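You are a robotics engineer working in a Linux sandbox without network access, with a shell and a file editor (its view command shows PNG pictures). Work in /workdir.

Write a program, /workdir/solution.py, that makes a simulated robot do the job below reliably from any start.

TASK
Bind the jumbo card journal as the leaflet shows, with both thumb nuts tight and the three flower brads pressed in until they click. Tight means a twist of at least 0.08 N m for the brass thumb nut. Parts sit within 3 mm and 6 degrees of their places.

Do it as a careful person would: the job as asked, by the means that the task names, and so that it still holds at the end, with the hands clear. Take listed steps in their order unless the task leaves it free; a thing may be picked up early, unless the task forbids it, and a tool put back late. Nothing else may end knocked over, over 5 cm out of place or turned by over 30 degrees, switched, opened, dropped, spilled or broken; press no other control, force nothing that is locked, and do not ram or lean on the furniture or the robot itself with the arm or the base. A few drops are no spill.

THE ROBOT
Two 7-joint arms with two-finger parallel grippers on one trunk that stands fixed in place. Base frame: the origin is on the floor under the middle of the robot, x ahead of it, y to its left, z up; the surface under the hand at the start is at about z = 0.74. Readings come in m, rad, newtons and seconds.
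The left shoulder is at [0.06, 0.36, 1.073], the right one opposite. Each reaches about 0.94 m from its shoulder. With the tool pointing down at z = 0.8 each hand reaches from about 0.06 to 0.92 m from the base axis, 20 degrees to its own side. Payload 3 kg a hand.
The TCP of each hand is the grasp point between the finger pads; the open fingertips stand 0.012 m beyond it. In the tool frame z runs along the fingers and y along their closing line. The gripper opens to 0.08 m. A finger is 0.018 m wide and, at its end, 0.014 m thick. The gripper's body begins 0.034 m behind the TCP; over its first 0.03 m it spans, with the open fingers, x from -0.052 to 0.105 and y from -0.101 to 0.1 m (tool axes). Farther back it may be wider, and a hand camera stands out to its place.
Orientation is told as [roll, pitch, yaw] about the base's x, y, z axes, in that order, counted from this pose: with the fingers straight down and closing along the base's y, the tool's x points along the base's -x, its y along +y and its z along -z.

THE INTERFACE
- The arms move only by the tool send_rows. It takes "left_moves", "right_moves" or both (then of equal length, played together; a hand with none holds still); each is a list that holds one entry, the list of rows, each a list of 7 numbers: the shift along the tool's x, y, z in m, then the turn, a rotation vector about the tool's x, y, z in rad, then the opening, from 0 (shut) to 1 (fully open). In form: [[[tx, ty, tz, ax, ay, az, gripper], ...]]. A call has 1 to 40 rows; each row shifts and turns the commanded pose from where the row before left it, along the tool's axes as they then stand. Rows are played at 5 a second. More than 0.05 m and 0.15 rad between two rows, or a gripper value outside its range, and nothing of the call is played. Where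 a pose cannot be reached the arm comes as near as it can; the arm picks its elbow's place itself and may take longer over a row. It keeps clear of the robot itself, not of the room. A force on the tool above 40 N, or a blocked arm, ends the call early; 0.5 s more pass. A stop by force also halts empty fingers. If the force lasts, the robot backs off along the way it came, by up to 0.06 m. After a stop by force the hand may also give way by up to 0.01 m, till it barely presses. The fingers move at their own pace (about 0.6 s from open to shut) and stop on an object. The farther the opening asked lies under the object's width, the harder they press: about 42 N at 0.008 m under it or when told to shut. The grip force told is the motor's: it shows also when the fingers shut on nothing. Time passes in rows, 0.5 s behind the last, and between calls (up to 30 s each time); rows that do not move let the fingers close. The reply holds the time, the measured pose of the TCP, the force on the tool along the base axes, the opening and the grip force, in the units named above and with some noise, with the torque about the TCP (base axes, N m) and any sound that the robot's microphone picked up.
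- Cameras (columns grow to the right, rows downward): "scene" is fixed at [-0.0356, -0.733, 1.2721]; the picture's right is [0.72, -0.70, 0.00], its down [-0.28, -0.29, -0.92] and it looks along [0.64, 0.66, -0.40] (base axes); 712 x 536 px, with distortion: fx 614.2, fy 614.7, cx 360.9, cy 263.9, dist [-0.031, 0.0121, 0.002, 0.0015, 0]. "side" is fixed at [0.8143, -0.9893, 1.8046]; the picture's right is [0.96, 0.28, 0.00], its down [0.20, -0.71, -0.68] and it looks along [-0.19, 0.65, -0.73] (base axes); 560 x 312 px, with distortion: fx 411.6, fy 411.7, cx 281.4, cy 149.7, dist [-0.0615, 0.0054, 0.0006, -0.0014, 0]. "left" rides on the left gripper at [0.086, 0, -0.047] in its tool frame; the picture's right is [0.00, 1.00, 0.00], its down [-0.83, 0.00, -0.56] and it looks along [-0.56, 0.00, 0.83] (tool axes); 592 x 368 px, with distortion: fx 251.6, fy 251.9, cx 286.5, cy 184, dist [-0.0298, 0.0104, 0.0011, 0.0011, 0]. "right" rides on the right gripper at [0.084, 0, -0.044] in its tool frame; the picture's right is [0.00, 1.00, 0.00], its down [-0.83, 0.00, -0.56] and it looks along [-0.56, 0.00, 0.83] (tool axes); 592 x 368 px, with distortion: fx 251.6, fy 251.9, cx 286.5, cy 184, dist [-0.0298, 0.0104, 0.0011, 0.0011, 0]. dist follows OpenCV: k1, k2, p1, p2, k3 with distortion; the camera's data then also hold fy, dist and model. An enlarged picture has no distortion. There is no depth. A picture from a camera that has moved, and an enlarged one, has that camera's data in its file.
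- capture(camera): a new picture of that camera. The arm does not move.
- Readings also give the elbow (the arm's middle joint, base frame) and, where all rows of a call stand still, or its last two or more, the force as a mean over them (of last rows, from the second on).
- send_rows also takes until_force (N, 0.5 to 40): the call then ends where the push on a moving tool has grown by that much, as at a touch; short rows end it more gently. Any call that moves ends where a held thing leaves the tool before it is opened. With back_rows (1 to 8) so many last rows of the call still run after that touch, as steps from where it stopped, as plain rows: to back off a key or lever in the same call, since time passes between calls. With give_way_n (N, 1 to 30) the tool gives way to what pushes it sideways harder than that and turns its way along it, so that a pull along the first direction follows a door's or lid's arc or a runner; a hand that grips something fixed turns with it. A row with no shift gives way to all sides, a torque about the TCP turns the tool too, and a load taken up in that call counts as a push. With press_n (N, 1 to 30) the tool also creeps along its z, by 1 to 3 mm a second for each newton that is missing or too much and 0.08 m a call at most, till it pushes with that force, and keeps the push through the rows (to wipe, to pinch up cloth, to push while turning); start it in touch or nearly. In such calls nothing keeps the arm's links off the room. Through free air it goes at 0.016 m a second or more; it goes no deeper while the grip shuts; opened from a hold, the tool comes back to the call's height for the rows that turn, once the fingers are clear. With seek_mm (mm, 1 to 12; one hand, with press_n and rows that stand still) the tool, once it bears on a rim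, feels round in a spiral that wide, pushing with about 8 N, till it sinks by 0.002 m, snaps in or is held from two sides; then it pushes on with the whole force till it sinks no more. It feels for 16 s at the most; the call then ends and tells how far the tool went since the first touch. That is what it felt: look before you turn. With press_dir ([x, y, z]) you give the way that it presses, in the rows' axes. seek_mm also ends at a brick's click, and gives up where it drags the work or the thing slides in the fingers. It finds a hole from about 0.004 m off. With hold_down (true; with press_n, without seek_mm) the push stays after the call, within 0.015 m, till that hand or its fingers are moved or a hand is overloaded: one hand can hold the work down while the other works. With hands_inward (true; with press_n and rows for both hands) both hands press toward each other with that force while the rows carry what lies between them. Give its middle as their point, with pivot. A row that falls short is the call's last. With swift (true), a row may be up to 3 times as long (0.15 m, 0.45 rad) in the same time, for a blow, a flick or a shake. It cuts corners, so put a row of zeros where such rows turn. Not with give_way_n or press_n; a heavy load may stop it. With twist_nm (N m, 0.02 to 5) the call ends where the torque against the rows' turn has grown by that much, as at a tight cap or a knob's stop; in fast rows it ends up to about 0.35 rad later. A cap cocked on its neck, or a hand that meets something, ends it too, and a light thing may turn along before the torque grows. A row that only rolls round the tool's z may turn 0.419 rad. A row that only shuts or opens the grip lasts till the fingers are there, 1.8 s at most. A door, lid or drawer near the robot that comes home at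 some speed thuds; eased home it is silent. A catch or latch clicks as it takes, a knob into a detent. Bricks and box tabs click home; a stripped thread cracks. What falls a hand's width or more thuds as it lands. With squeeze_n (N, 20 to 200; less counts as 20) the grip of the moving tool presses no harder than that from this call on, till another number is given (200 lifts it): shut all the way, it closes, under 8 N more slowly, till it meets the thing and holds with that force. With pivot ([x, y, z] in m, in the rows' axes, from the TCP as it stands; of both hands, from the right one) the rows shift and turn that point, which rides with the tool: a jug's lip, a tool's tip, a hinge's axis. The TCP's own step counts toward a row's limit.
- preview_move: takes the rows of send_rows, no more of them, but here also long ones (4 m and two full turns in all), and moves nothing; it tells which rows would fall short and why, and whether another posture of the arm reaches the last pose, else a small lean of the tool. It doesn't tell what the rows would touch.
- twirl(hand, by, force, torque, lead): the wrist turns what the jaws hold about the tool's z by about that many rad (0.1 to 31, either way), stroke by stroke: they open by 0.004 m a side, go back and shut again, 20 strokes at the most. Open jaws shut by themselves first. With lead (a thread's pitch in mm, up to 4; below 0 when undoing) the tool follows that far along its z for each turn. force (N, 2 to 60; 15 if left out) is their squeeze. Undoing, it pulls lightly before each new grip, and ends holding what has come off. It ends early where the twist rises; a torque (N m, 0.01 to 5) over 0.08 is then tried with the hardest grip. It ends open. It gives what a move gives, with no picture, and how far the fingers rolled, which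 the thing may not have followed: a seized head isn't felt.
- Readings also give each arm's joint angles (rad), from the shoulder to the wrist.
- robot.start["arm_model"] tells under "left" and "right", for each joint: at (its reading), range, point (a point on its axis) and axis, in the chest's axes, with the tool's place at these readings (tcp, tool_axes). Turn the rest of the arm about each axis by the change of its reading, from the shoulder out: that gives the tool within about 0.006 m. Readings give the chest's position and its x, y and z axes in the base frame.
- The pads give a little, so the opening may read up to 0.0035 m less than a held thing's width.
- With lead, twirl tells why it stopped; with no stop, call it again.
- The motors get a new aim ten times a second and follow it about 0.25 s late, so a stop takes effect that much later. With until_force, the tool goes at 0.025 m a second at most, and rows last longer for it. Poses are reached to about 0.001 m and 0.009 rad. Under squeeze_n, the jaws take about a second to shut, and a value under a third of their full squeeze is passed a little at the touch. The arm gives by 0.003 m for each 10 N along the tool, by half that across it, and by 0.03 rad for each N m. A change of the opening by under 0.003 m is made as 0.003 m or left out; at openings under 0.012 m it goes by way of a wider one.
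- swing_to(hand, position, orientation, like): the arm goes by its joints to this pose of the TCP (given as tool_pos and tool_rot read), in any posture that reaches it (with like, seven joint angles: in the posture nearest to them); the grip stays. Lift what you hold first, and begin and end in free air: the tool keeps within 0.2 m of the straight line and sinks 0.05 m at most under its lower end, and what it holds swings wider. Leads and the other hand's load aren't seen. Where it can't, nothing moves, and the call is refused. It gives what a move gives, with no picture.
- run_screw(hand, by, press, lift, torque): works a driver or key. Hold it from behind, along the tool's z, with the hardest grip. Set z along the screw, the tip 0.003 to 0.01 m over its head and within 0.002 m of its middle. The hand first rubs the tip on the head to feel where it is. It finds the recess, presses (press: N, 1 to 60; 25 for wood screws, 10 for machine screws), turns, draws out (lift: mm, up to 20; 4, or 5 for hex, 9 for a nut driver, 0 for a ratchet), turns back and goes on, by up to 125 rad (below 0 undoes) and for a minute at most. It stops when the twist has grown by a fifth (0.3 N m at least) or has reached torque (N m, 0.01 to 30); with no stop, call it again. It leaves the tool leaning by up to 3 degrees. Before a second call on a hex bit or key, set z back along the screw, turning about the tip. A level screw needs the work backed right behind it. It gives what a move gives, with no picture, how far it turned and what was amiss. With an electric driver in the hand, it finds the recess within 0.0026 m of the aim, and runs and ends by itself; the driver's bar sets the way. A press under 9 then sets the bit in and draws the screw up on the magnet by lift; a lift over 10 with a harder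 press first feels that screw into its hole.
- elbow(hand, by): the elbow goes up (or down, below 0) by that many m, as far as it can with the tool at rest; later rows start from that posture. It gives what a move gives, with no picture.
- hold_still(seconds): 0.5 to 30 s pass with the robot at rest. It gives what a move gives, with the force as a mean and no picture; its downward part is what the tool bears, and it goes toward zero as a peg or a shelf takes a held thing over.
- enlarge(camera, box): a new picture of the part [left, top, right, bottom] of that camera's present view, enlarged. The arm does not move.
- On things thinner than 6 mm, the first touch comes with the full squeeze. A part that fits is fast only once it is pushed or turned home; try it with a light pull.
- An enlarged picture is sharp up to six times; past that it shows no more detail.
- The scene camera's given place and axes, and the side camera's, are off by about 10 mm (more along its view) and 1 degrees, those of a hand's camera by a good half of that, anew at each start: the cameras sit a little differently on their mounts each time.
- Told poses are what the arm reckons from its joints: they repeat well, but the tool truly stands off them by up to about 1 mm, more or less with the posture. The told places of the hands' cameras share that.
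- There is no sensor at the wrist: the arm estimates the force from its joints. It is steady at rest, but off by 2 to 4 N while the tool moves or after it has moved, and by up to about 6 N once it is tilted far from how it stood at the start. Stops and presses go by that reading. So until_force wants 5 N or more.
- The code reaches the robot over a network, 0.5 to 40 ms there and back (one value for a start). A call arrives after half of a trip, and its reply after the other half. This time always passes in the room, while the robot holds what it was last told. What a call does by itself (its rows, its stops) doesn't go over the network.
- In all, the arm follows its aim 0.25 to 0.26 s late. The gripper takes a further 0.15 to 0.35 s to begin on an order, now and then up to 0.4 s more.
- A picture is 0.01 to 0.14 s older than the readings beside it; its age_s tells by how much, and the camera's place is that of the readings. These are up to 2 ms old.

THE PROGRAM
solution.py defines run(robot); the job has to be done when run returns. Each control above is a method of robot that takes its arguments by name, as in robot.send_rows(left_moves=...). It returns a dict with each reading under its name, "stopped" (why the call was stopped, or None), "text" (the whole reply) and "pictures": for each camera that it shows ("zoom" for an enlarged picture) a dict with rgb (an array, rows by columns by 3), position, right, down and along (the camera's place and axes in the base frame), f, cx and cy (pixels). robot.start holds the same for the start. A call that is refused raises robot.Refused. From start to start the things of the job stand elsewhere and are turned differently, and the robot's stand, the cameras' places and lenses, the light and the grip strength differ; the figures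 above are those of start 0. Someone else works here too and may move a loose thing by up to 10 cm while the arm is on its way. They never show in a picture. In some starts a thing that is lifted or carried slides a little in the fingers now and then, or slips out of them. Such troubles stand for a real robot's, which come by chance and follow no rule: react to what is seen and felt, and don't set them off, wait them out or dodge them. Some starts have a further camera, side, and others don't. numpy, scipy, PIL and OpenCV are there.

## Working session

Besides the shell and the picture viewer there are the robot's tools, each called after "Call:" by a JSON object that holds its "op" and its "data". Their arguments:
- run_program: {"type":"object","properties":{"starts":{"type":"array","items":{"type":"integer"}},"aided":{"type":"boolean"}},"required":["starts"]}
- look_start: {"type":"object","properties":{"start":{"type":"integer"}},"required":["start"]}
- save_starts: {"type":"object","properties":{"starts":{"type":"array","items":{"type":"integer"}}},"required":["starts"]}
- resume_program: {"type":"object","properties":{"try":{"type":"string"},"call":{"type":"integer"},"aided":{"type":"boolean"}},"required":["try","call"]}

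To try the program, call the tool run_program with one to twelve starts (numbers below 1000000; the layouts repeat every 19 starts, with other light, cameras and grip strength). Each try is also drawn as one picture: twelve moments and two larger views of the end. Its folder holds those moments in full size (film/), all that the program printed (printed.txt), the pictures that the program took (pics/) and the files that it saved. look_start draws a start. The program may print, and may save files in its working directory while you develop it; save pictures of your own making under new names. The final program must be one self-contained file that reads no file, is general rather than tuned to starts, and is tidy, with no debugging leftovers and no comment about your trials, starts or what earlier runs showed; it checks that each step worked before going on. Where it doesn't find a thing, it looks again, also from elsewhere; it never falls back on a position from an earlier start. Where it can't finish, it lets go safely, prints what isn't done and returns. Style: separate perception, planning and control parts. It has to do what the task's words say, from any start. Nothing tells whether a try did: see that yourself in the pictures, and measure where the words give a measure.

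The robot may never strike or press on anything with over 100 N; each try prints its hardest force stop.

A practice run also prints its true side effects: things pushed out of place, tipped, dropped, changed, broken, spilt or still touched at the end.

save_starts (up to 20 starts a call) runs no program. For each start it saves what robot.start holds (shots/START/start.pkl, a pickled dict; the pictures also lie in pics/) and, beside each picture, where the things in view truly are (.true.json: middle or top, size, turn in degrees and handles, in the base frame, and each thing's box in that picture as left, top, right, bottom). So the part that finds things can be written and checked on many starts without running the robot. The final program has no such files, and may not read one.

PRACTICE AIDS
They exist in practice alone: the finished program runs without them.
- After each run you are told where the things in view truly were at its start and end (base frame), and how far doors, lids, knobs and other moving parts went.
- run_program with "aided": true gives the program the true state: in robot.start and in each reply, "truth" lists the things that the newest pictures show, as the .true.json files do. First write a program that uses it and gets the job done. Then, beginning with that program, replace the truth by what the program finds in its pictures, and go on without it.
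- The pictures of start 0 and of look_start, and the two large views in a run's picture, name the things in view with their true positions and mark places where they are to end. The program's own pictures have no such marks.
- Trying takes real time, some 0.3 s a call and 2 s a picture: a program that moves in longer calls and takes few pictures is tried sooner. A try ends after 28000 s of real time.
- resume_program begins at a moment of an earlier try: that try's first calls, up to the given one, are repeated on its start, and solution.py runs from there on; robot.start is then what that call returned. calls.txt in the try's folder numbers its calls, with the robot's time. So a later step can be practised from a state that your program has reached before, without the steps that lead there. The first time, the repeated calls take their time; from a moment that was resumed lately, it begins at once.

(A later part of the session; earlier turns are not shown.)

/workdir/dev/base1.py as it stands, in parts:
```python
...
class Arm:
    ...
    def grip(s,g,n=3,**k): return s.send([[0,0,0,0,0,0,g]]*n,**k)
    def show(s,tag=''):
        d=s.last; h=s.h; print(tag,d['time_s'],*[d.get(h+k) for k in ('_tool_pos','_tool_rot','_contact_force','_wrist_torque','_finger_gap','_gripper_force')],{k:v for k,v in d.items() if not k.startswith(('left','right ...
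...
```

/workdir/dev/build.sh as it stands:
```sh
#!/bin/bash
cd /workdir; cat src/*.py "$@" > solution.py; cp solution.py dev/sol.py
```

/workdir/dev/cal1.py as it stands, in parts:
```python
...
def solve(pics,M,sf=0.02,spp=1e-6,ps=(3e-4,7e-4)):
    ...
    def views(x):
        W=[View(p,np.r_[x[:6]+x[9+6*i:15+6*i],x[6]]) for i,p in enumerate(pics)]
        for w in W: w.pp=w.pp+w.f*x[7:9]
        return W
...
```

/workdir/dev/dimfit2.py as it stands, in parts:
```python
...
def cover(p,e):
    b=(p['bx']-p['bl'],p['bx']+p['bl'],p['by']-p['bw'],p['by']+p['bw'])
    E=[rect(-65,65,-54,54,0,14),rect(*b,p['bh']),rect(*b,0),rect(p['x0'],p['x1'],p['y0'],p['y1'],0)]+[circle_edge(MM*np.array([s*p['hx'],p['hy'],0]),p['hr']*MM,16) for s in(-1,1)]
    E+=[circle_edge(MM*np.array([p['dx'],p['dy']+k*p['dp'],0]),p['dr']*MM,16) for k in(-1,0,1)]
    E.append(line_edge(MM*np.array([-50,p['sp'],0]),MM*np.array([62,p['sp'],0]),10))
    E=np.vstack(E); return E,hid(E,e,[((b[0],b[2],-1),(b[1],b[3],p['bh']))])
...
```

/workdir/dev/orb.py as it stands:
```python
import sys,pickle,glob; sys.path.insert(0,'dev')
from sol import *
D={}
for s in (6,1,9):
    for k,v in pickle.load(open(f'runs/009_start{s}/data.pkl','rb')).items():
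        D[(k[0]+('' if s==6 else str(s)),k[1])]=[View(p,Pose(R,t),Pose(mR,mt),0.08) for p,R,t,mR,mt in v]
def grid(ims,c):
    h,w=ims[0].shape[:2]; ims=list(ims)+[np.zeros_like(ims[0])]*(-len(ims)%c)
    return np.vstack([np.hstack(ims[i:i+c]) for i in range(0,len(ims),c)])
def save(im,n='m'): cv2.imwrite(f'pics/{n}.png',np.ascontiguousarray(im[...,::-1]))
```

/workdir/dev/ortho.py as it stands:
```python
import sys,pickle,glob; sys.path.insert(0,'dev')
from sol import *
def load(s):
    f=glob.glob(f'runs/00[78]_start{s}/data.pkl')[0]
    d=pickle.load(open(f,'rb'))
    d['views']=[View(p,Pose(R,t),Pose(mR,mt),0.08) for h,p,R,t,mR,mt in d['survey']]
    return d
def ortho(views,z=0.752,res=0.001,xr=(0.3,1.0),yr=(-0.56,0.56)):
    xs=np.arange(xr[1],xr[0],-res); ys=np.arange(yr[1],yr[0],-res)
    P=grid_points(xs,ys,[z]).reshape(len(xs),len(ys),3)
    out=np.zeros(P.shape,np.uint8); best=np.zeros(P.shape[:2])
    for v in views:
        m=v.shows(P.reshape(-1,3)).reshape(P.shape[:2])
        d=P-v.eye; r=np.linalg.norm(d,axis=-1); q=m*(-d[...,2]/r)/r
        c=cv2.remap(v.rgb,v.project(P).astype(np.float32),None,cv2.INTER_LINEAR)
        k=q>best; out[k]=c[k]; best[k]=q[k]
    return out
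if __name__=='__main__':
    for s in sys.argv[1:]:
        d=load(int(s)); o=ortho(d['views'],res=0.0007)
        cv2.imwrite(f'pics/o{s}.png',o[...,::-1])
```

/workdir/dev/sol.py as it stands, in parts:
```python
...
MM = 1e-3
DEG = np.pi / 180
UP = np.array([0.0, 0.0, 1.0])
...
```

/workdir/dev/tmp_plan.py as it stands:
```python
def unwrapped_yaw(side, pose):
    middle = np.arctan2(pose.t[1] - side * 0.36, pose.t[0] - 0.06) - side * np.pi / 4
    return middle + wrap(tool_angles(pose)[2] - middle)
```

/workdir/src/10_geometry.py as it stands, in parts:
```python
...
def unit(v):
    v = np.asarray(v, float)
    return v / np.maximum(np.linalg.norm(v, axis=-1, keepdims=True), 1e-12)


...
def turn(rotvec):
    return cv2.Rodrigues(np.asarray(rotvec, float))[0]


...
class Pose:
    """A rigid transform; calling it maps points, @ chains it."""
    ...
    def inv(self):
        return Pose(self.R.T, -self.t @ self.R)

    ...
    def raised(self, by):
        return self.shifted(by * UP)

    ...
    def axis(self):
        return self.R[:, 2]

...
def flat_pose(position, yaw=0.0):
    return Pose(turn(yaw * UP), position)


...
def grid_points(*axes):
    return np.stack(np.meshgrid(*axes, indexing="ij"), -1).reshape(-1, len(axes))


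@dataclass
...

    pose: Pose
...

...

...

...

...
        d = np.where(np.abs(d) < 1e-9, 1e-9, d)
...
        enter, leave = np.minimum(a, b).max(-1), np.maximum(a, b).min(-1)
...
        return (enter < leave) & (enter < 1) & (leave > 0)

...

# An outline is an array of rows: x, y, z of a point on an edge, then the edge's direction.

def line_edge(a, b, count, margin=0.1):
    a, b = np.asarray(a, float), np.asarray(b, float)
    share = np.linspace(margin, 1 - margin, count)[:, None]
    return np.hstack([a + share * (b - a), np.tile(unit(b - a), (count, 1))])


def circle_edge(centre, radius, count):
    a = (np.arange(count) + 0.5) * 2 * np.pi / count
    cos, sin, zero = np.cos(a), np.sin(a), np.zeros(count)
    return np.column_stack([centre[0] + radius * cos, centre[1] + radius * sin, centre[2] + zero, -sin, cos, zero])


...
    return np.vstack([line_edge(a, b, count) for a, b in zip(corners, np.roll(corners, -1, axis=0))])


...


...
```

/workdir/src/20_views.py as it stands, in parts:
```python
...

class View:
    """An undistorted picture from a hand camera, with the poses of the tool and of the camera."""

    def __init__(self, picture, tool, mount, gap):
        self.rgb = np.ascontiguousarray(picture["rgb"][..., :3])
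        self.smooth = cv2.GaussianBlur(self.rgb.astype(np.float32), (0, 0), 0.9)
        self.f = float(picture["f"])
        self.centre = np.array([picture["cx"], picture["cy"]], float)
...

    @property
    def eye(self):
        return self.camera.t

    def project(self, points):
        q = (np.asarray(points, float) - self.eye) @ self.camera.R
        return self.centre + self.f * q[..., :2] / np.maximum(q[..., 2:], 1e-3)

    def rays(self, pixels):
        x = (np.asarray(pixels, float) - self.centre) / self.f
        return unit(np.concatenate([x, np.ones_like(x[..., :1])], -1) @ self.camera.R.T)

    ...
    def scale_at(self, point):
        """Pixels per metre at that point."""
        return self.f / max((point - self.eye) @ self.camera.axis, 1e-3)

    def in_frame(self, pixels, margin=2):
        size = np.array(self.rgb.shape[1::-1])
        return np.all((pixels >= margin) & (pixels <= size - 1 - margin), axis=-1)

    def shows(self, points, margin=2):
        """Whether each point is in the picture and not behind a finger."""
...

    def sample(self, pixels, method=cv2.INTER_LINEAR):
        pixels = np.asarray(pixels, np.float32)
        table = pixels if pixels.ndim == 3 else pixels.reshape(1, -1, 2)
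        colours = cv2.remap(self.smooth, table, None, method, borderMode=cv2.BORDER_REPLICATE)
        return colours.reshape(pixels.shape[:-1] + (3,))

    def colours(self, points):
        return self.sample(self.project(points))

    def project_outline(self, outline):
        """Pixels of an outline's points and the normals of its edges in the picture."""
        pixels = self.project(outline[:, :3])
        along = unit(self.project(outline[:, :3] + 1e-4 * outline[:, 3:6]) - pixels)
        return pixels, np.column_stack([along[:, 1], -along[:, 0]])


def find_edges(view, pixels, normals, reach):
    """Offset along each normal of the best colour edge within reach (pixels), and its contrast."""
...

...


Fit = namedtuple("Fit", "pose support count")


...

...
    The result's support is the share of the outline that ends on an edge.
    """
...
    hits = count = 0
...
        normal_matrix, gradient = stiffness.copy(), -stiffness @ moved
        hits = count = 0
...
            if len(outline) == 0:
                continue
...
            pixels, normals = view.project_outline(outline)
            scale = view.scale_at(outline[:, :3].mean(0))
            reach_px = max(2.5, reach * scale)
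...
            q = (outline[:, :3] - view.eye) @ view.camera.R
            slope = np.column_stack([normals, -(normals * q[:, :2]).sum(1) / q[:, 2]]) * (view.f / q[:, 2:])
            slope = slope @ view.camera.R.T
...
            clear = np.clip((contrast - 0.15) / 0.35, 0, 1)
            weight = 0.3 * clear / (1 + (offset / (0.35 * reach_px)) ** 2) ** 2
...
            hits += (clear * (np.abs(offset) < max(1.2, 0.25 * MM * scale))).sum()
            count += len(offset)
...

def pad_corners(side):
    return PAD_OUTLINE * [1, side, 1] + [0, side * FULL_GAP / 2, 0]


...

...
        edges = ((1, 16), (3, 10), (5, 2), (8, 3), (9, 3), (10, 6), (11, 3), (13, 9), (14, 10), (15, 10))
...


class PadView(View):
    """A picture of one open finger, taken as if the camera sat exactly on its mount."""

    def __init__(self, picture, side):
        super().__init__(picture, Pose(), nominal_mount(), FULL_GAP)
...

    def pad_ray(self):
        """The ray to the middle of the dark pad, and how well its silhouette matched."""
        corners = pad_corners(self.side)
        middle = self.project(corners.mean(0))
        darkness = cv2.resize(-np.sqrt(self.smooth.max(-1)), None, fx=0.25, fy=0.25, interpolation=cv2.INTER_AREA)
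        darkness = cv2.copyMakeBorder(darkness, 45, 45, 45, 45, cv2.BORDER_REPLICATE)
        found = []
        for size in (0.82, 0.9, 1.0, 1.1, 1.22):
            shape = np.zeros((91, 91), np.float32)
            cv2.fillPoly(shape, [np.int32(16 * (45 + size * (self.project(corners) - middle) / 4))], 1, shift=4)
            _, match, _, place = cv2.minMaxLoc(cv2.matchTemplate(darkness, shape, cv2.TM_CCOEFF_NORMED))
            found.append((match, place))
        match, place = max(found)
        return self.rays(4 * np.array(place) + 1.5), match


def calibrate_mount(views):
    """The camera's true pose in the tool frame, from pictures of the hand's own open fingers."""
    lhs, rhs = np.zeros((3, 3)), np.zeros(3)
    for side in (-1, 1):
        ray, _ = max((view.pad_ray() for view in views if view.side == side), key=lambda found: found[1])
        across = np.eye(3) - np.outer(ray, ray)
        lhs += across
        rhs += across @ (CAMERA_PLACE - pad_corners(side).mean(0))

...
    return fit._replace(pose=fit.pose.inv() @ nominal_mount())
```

View /workdir/pics/m.png

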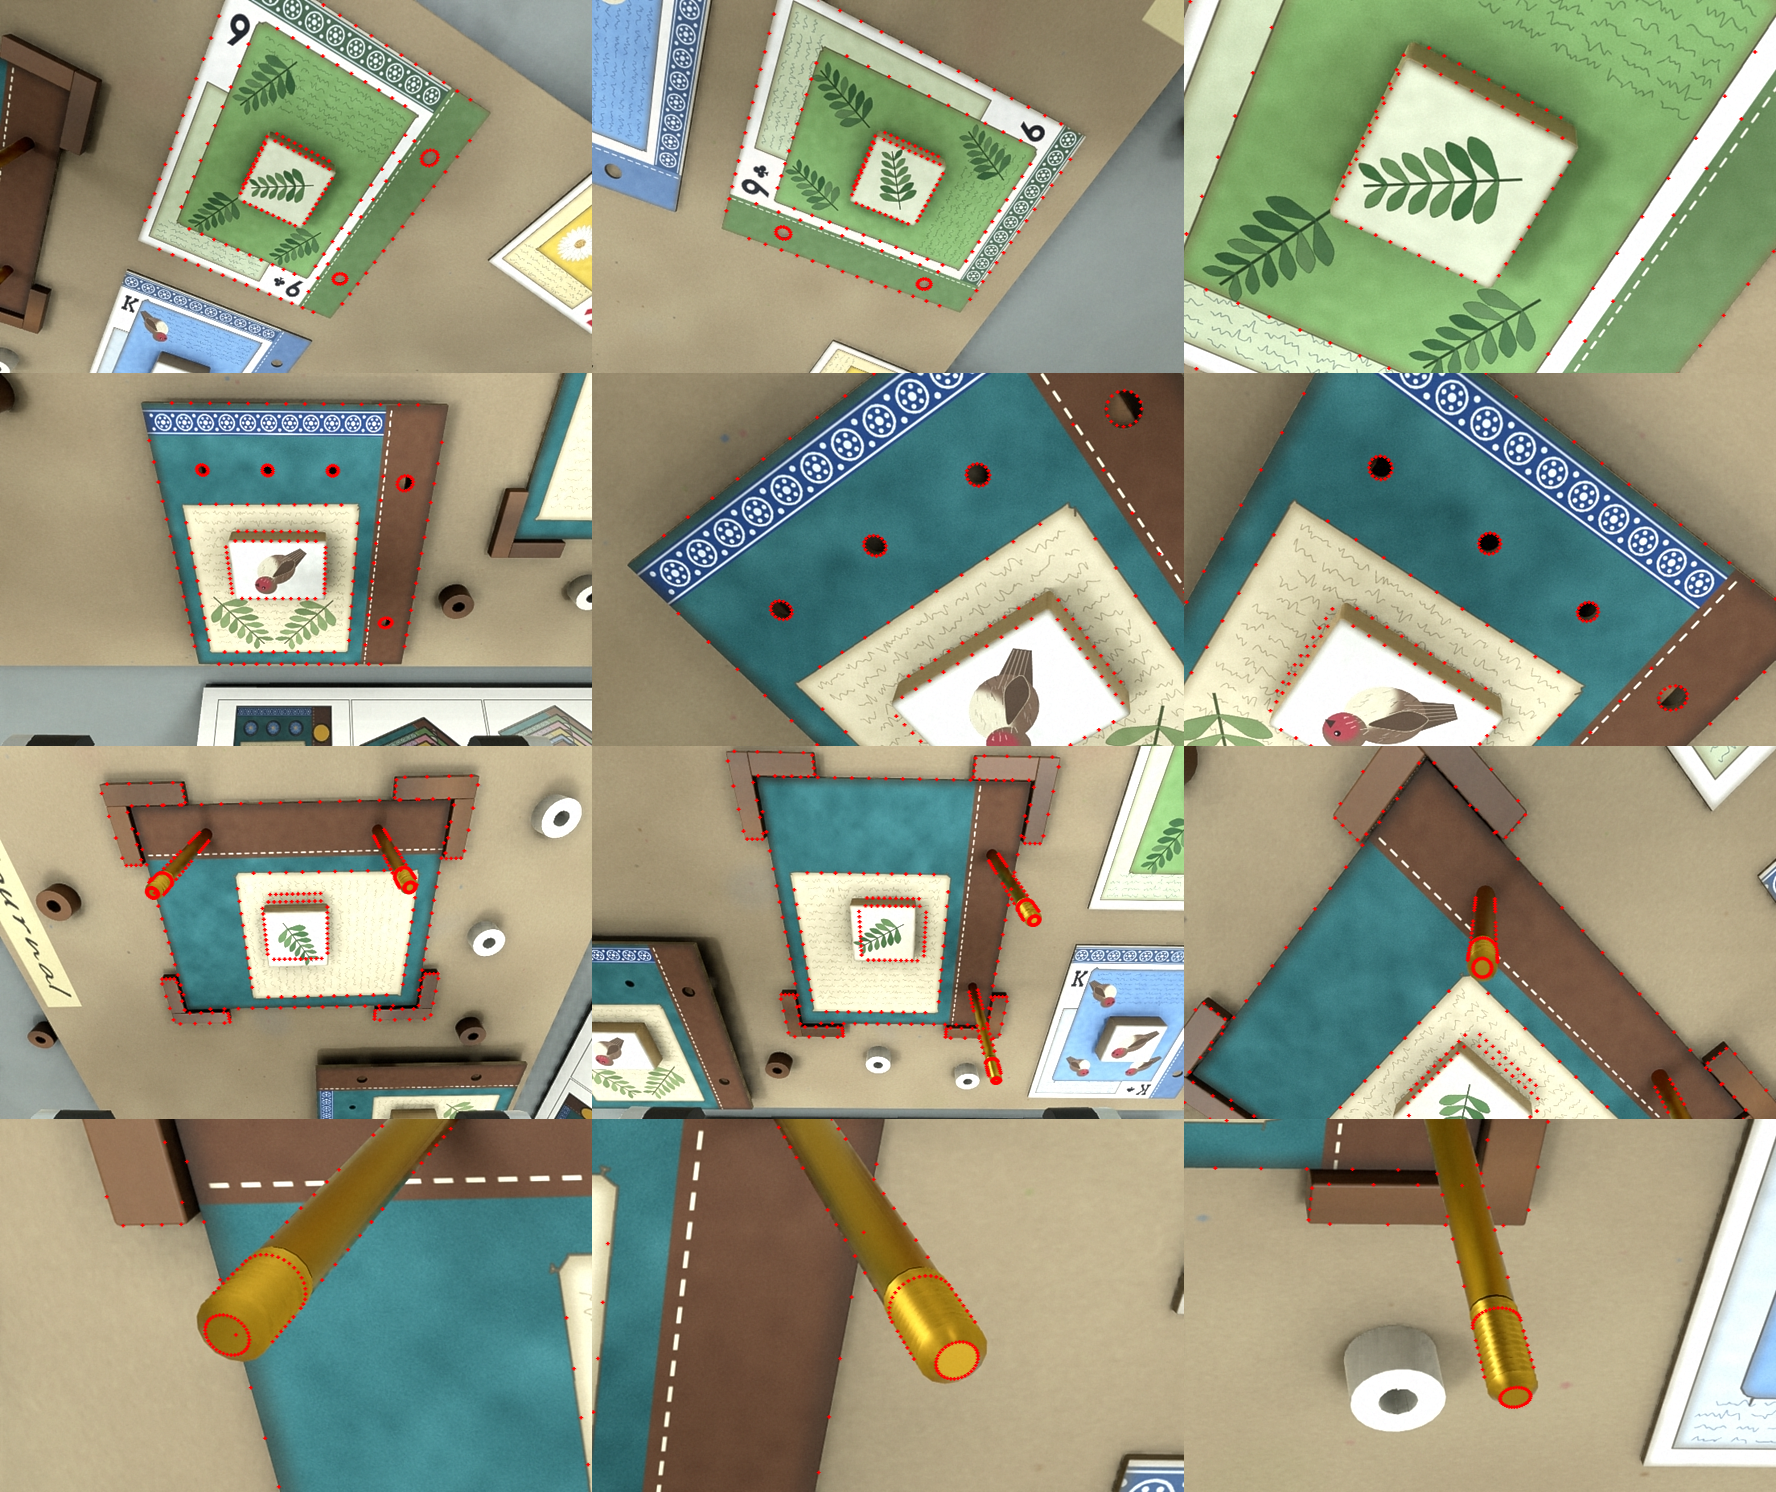

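```bash
cd /workdir
python3 - <<'EOF'
s=open('src/10_geometry.py').read()
a=s.index('def rays_hit_box'); b=s.index('# An outline is')
s=s[:a]+'''@dataclass
class Solid:
    """A box, or a drum about its own z, given by the pose of its middle and its half sizes."""

    pose: Pose
    half: np.ndarray
    round: bool = False

    def moved(self, pose):
        return Solid(pose @ self.pose, self.half, self.round)

    def local(self, points):
        return (points - self.pose.t) @ self.pose.R

    def distance(self, points):
        q = self.local(points)
        beyond = np.abs(q) - self.half
        if self.round:
            beyond = np.stack([np.hypot(q[..., 0], q[..., 1]) - self.half[0], beyond[..., 2]], -1)
        return np.linalg.norm(np.maximum(beyond, 0), axis=-1) + np.minimum(beyond.max(-1), 0)

    def hides(self, eye, points, grown=-0.03 * MM):
        """Whether the solid lies between the eye and each point."""
        origin, half = self.local(eye), self.half + grown
        d = self.local(points) - origin
        d = np.where(np.abs(d) < 1e-9, 1e-9, d)
        a, b = (-half - origin) / d, (half - origin) / d
        enter, leave = np.minimum(a, b).max(-1), np.maximum(a, b).min(-1)
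        if self.round:
            square = (d[..., :2] ** 2).sum(-1)
            nearest = -(d[..., :2] @ origin[:2]) / square
            chord = np.sqrt(np.maximum(nearest ** 2 - (origin[:2] @ origin[:2] - half[0] ** 2) / square, 0))
            enter, leave = np.maximum(enter, nearest - chord), np.minimum(leave, nearest + chord)
        return (enter < leave) & (enter < 1) & (leave > 0)

    def surface(self, spacing):
        """Points spread over the solid's surface."""
        cube = grid_points(*[np.linspace(-1, 1, int(np.ceil(2 * size / spacing)) + 1) for size in self.half])
        cube = cube[np.abs(cube).max(1) == 1]
        if self.round:
            cube[:, :2] = unit(cube[:, :2]) * np.abs(cube[:, :2]).max(1, keepdims=True)
        return self.pose(cube * self.half)


def box(low, high):
    """A box between two corners given in millimetres."""
    low, high = MM * np.array(low, float), MM * np.array(high, float)
    return Solid(Pose(t=(low + high) / 2), np.abs(high - low) / 2)


def drum(radius, low, high, x=0, y=0):
    """An upright cylinder given in millimetres."""
    return Solid(Pose(t=MM * np.array([x, y, (low + high) / 2])), MM * np.array([radius, radius, (high - low) / 2]), True)


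def in_sight(solids, eye, points, grown=-0.03 * MM):
    seen = np.ones(np.shape(points)[:-1], bool)
    for solid in solids:
        seen &= ~solid.hides(eye, points, grown)
    return seen


'''+s[b:s.index('def rectangle_corners')]+'''def rectangle_edge(x0, x1, y0, y1, z, count):
    """The outline of a level rectangle given in millimetres."""
    corners = MM * np.array([(x0, y0, z), (x1, y0, z), (x1, y1, z), (x0, y1, z)])
    return np.vstack([line_edge(a, b, count) for a, b in zip(corners, np.roll(corners, -1, axis=0))])


def flank_edge(solid, eye, count):
    """The two lines along which the eye sees the sides of an upright drum end."""
    x, y, _ = solid.local(eye)
    radius, _, height = solid.half
    angles = np.arctan2(y, x) + np.array([-1, 1]) * np.arccos(radius / max(np.hypot(x, y), radius))
    sides = solid.pose.t + radius * np.column_stack([np.cos(angles), np.sin(angles), (0, 0)])
    return np.vstack([line_edge(side - height * UP, side + height * UP, count, 0.15) for side in sides])


def placed_outline(pose, outline):
    return np.hstack([pose(outline[:, :3]), outline[:, 3:] @ pose.R.T])


'''
open('src/10_geometry.py','w').write(s)

s=open('src/20_views.py').read()
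a=s.index('def finger_boxes'); b=s.index('class View:')
s=s[:a]+s[b:]
a=s.index('    def shows(self, points, margin=2):\n        """Whether'); b=s.index('    def sample(')
s=s[:a]+'''    def shows(self, points, margin=2):
        """Whether each point is in the picture and not behind a finger."""
        return self.in_frame(self.project(points), margin) & in_sight(self.fingers, self.eye, points, 0.3 * MM)

'''+s[b:]
s=s.replace('''        self.tool, self.gap = tool, gap
        self.camera = tool @ mount
''','''        self.tool, self.camera = tool, tool @ mount
        self.fingers = [solid.moved(tool) for solid in finger_solids(gap)]
''')
a=s.index('Fit = namedtuple'); b=s.index('def pad_corners')
s=s[:a]+'''def visible_outline(view, shape, pose, blockers=()):
    """The part of a shape's outline, in the base frame, that the view should show."""
    outline = placed_outline(pose, shape.outline(pose.inv()(view.eye)))
    return outline[view.shows(outline[:, :3], 4) & in_sight(blockers, view.eye, outline[:, :3], -0.7 * MM)]


Fit = namedtuple("Fit", "pose support count")


def refine(views, shape, pose, reach, spread, blockers=(), slack=0.25 * MM):
    """Move a shape until its outline lies on the edges in the views.

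    reach is how far from the outline edges are sought at first. spread tells how far the pose is expected to shift
    along and to turn about the base axes, slack how far each view may be off by itself.
    The result's support is the share of the outline that ends on an edge.
    """
    stiffness = np.diag(1 / np.r_[spread, np.full(2 * len(views), slack + 1e-6)] ** 2)
    moved = np.zeros(len(stiffness))
    hits = count = 0
    for reach in np.r_[reach, np.geomspace(reach, 0.25 * MM, 6), 0.25 * MM]:
        normal_matrix, gradient = stiffness.copy(), -stiffness @ moved
        hits = count = 0
        for index, view in enumerate(views):
            outline = visible_outline(view, shape, pose, blockers)
            if len(outline) == 0:
                continue
            unknowns = np.r_[0:6, 6 + 2 * index, 7 + 2 * index]
            pixels, normals = view.project_outline(outline)
            scale = view.scale_at(outline[:, :3].mean(0))
            reach_px = max(2.5, reach * scale)
            offset, contrast = find_edges(view, pixels + scale * moved[unknowns[6:]], normals, reach_px)
            q = (outline[:, :3] - view.eye) @ view.camera.R
            slope = np.column_stack([normals, -(normals * q[:, :2]).sum(1) / q[:, 2]]) * (view.f / q[:, 2:])
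            slope = slope @ view.camera.R.T
            jacobian = np.hstack([slope, np.cross(outline[:, :3] - pose.t, slope), scale * normals])
            clear = np.clip((contrast - 0.15) / 0.35, 0, 1)
            weight = 0.3 * clear / (1 + (offset / (0.35 * reach_px)) ** 2) ** 2
            normal_matrix[np.ix_(unknowns, unknowns)] += jacobian.T @ (jacobian * weight[:, None])
            gradient[unknowns] += jacobian.T @ (weight * offset)
            hits += (clear * (np.abs(offset) < max(1.2, 0.25 * MM * scale))).sum()
            count += len(offset)
        step = np.linalg.solve(normal_matrix, gradient)
        moved += step
        pose = Pose(turn(step[3:6]) @ pose.R, pose.t + step[:3])
    return Fit(pose, hits / max(count, 1), count)


'''+s[b:]
a=s.index('    def outline_of(view, _pose):'); b=s.index('    return fit._replace')
s=s[:a]+'''    fit = refine(views, OpenPads(), Pose(t=np.linalg.solve(lhs, rhs)), 1.6 * MM, [0.01] * 3 + [0.008] * 3, slack=0)
'''+s[b:]
s=s.replace('''class PadView(View):''','''class OpenPads:
    """The edges of the open finger pads that the hand's own camera sees."""

    @staticmethod
    def outline(_eye):
        edges = ((1, 16), (3, 10), (5, 2), (8, 3), (9, 3), (10, 6), (11, 3), (13, 9), (14, 10), (15, 10))
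        return np.vstack([line_edge(corners[i], corners[(i + 1) % len(corners)], count, 0.15)
                          for corners in (pad_corners(-1), pad_corners(1)) for i, count in edges])


class PadView(View):''')
s=s.replace('''        self.side = side

    def shows(self, points, margin=2):
        return self.in_frame(self.project(points), margin)
''','''        self.side, self.fingers = side, []
''')
open('src/20_views.py','w').write(s)
EOF
cat > src/15_kit.py <<'EOF'
# ----------------------------------------------------------------------------
# Models of the hand and of the kit (sizes in millimetres)
# ----------------------------------------------------------------------------

def finger_solids(gap):
    segments = (((-9, 0, -6), (9, 14.5, 12)), ((-10, 8, -14), (10, 21, -6)), ((-10.5, 11, -36), (10.5, 27, -14)))
    return [box(*(np.array(segment) + (0, gap / MM / 2, 0)) * (1, side, 1)) for segment in segments for side in (-1, 1)]


class Round:
    """A turned part. Its z points up once it is fitted; its origin is the middle of the first drum, the one to grip."""

    def __init__(self, drums, rings, reversible=False):
        self.solids = [drum(*sizes) for sizes in drums]
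        self.rings = np.vstack([circle_edge((0, 0, z * MM), radius * MM, int(12 + 3 * radius)) for radius, z in rings])
        self.reversible = reversible
        self.radius, _, self.half_height = self.solids[0].half
        self.foot = -min(low for _, low, _ in drums) * MM
        self.points = np.vstack([solid.surface(4 * MM) for solid in self.solids])

    def outline(self, eye):
        flanks = [flank_edge(solid, eye, int(1.6 * solid.half[2] / MM)) for solid in self.solids]
        outline = np.vstack([self.rings] + flanks)
        return outline[in_sight(self.solids, eye, outline[:, :3])]


class Card:
    """A page or a cover. Its origin is the middle of its upper face, its y points to the spine."""

    def __init__(self, length, width, thickness, block, panel, holes, posts=()):
        x, y = length / 2, width / 2
        self.thickness = thickness * MM
        self.sheet = box((-x, -y, -thickness), (x, y, 0))
        self.block = box((block[0], block[2], 0), (block[1], block[3], 8.4))
        self.posts = [drum(2.45, 0, POST_HEIGHT / MM - 1.8, *post[:2] / MM) for post in posts]
        self.solids = [self.sheet, self.block] + self.posts
        self.marks = np.vstack([rectangle_edge(-x, x, -y, y, 0, 16), rectangle_edge(*panel, 0, 14),
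                                rectangle_edge(*block, 8.4, 7)]
                               + [circle_edge(centre, radius * MM, 16) for centre, radius in holes])
        self.points = np.vstack([self.sheet.surface(10 * MM), self.block.surface(10 * MM)])

    def outline(self, eye):
        outline = np.vstack([self.marks] + [flank_edge(post, eye, 12) for post in self.posts])
        return outline[in_sight(self.solids[1:], eye, outline[:, :3])]


POST_HEIGHT = 63.4 * MM
POSTS = MM * np.array([(36, 42.5, 0), (-36, 42.5, 0)])
BRAD_HOLES = MM * np.array([(-41, 13.9, 0), (-41, -11.1, 0), (-41, -36.1, 0)])

BEAD = Round([(7.47, -4.47, 4.47)], [(7.47, 4.47), (7.47, -4.47), (3.05, 4.47), (3.05, -4.47)], reversible=True)
NUT = Round([(10.2, -3.7, 3.7), (6.43, -6.85, -3.7), (9.0, 3.7, 5.3)],
            [(10.2, 3.7), (10.2, -3.7), (9.0, 5.3), (6.43, -6.85), (2.8, -6.85)])
BRAD = Round([(7.93, -3.2, 3.2), (1.46, -9.2, -3.2)], [(7.93, -3.2), (7.31, 3.7), (6.77, 4.0)])
PAGE = Card(124, 104, 1.5, (-15, 15, -20, 10), (-48.15, 44.25, -39.7, 28.05), [(post, 3.35) for post in POSTS])
COVER = Card(130, 108, 2.4, (-15, 15, -28, 12), (-26.6, 56, -46.2, 25),
             [(post, 3.1) for post in POSTS] + [(hole, 2.1) for hole in BRAD_HOLES])
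BACK_COVER = Card(130, 108, 2.4, (-15, 15, -20, 10), (-26.6, 56, -46.2, 25), [], POSTS)

EOF
dev/build.sh dev/tmp_plan.py
OMP_NUM_THREADS=1 python3 - <<'EOF'
import sys; sys.path.insert(0,'dev')
from ortho import *
from orb import D,grid,save
d=load(6); V=d['views']
ims=[V[i].rgb[::-1,::-1] for i in (15,16,17,21,22,23)]
for k,sh,t in (('cover',COVER,[0.737,-0.23,0.760]),('jig',BACK_COVER,[0.665,-0.08,0.752]),('page',PAGE,[0.593,0.065,0.7512])):
    W=D[(k,0)]; f=refine(W,sh,Pose(t=t),2*MM,[.005]*3+[.05]*3); print(k,f.pose.t.round(4),f.pose.axis.round(4),f.support)
    v=W[2]; im=v.rgb.copy()
    for x in v.project(visible_outline(v,sh,f.pose)[:,:3]): cv2.circle(im,tuple(np.int32(x*16)),14,(255,0,0),-1,cv2.LINE_AA,4)
    ims.append(im[::-1,::-1])
save(grid(ims,3))
EOF
```

```text
cover [ 0.7367 -0.2296  0.7602] [-2.0e-04  3.2e-03  1.0e+00] 0.965512
jig [ 0.6648 -0.0796  0.7522] [1.e-03 6.e-04 1.e+00] 0.91735536
page [0.5928 0.0654 0.7516] [ 2.e-03 -8.e-04  1.e+00] 0.98309857
```

View /workdir/pics/m.png

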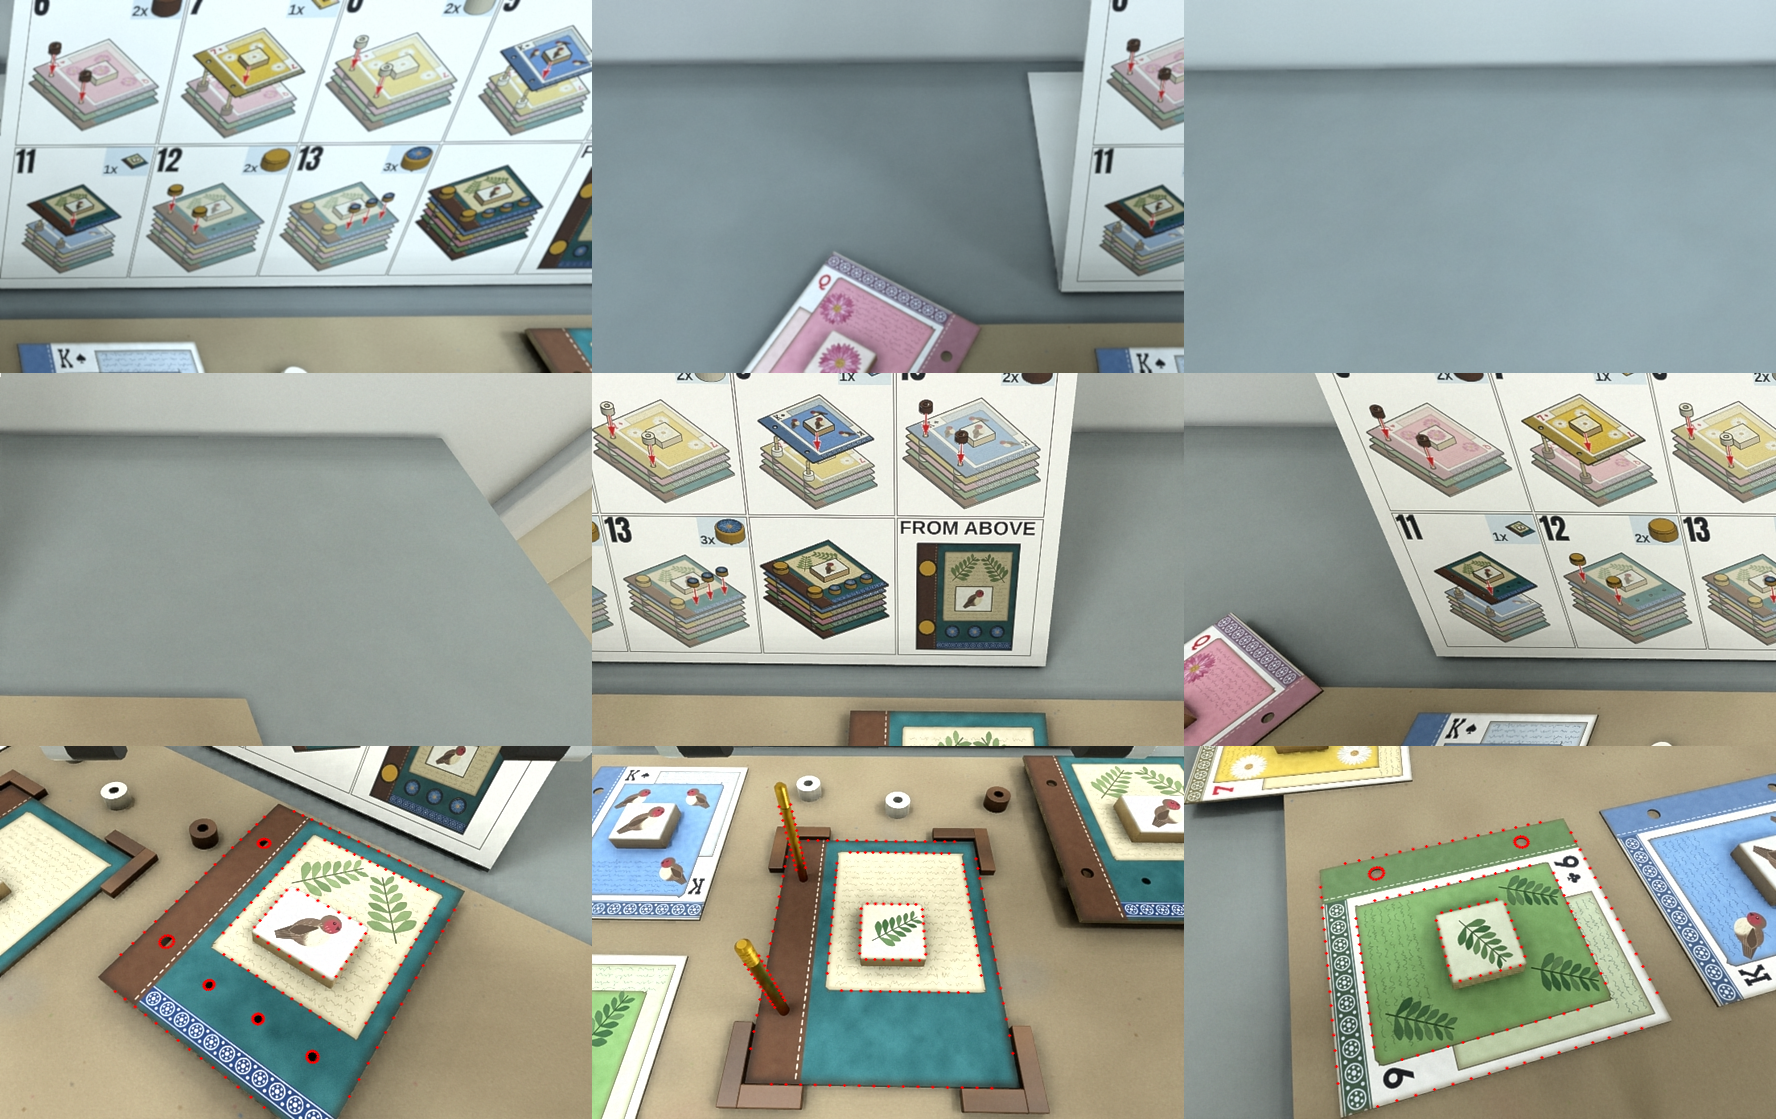

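```bash
cd /workdir; OMP_NUM_THREADS=1 python3 - <<'EOF'
import sys; sys.path.insert(0,'dev')
from ortho import *
def tri(views,pix):
    L=np.zeros((3,3));r=np.zeros(3)
    for v,x in zip(views,pix):
        d=v.rays(np.array([591-x[0]%592,372-x[1]%373],float)); M=np.eye(3)-np.outer(d,d); L+=M; r+=M@v.eye
    return ((np.linalg.solve(L,r)-[0.665,-0.08,0.75])*1e3).round(1)
V=load(6)['views']
print(tri([V[16],V[23]],[(1061,290),(1436,655)]),tri([V[15],V[23]],[(51,52),(1378,411)]),tri([V[15],V[22]],[(540,22),(826,425)]), tri([V[15],V[22]],[(415,158),(741,529)]))
for s in (0,6,7,10,13,17):
    d=load(s); V=d['views']; line=[]
    for k in range(4):
        o=ortho(V[6*k:6*k+6],res=0.004).astype(float); m=o.sum(-1)>0; L=np.log(o[m]+8); w=L[:,0]-L[:,2]
        g=np.median(L[np.abs(w-np.percentile(w,25))<0.08],0); line.append(g)
    print(s,[np.exp(g).round().astype(int).tolist() for g in line])
    out=[]
    for t in d['truth']:
        if 'page' in t['name'] or 'cover' in t['name']:
            P=flat_pose(t['centre'],(t['yaw']+90)*DEG).raised(-.003); pts=P(grid_points(np.linspace(-.045,-.025,5),np.linspace(-.01,.02,5),[0]) if 'page' in t['name'] else grid_points([-.035,-.048],np.linspace(-.04,.02,9),[0]))
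            for i,v in list(enumerate(V))[::-1]:
                if v.shows(pts).all(): c=np.median(np.log(v.colours(pts)+8),0)-line[i//6]; out.append(f"{t['name'][:5]} {c[0]-c[1]:.2f} {c[2]-c[1]:.2f} {c[1]:.2f}"); break
    print('   ',' | '.join(out))
EOF
```

```text
[174.2 210.2  -5.9] [249.5 187.4 120.9] [261.7 -83.6 115.3] [220.8 -34.2  63.1]
0 [[127, 131, 127], [134, 144, 144], [124, 128, 124], [139, 149, 148]]
    green -0.22 -0.46 -0.01 | pink  0.38 0.10 -0.01 | yello 0.18 -0.80 0.23 | blue  -0.24 0.29 -0.27 | front -0.62 0.07 -0.28
6 [[148, 168, 175], [178, 189, 183], [147, 167, 173], [156, 165, 160]]
    green -0.20 -0.42 -0.08 | pink  0.37 0.11 -0.08 | yello 0.17 -0.71 0.29 | blue  -0.23 0.27 0.10 | front -0.57 0.06 -0.20
7 [[151, 145, 131], [144, 142, 132], [139, 133, 120], [140, 138, 128]]
    green -0.23 -0.51 -0.18 | pink  0.36 0.11 0.11 | yello 0.19 -0.88 0.03 | blue  -0.22 0.31 -0.10 | front -0.58 0.06 -0.17
10 [[123, 131, 132], [151, 161, 163], [120, 127, 128], [154, 165, 168]]
    green -0.22 -0.44 -0.05 | pink  0.35 0.10 0.09 | yello 0.16 -0.74 0.33 | blue  -0.21 0.28 -0.07 | front -0.58 0.06 -0.40
13 [[122, 134, 135], [118, 143, 155], [117, 129, 129], [107, 131, 142]]
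    green -0.23 -0.46 -0.13 | pink  0.38 0.11 0.21 | yello 0.18 -0.77 0.34 | blue  -0.22 0.30 0.13 | front -0.65 0.07 -0.25
17 [[143, 138, 125], [178, 167, 150], [148, 143, 130], [181, 169, 152]]
    green -0.21 -0.42 0.18 | pink  0.32 0.11 0.16 | yello 0.14 -0.76 0.36 | blue  -0.22 0.30 0.05 | front -0.55 0.06 -0.36
```

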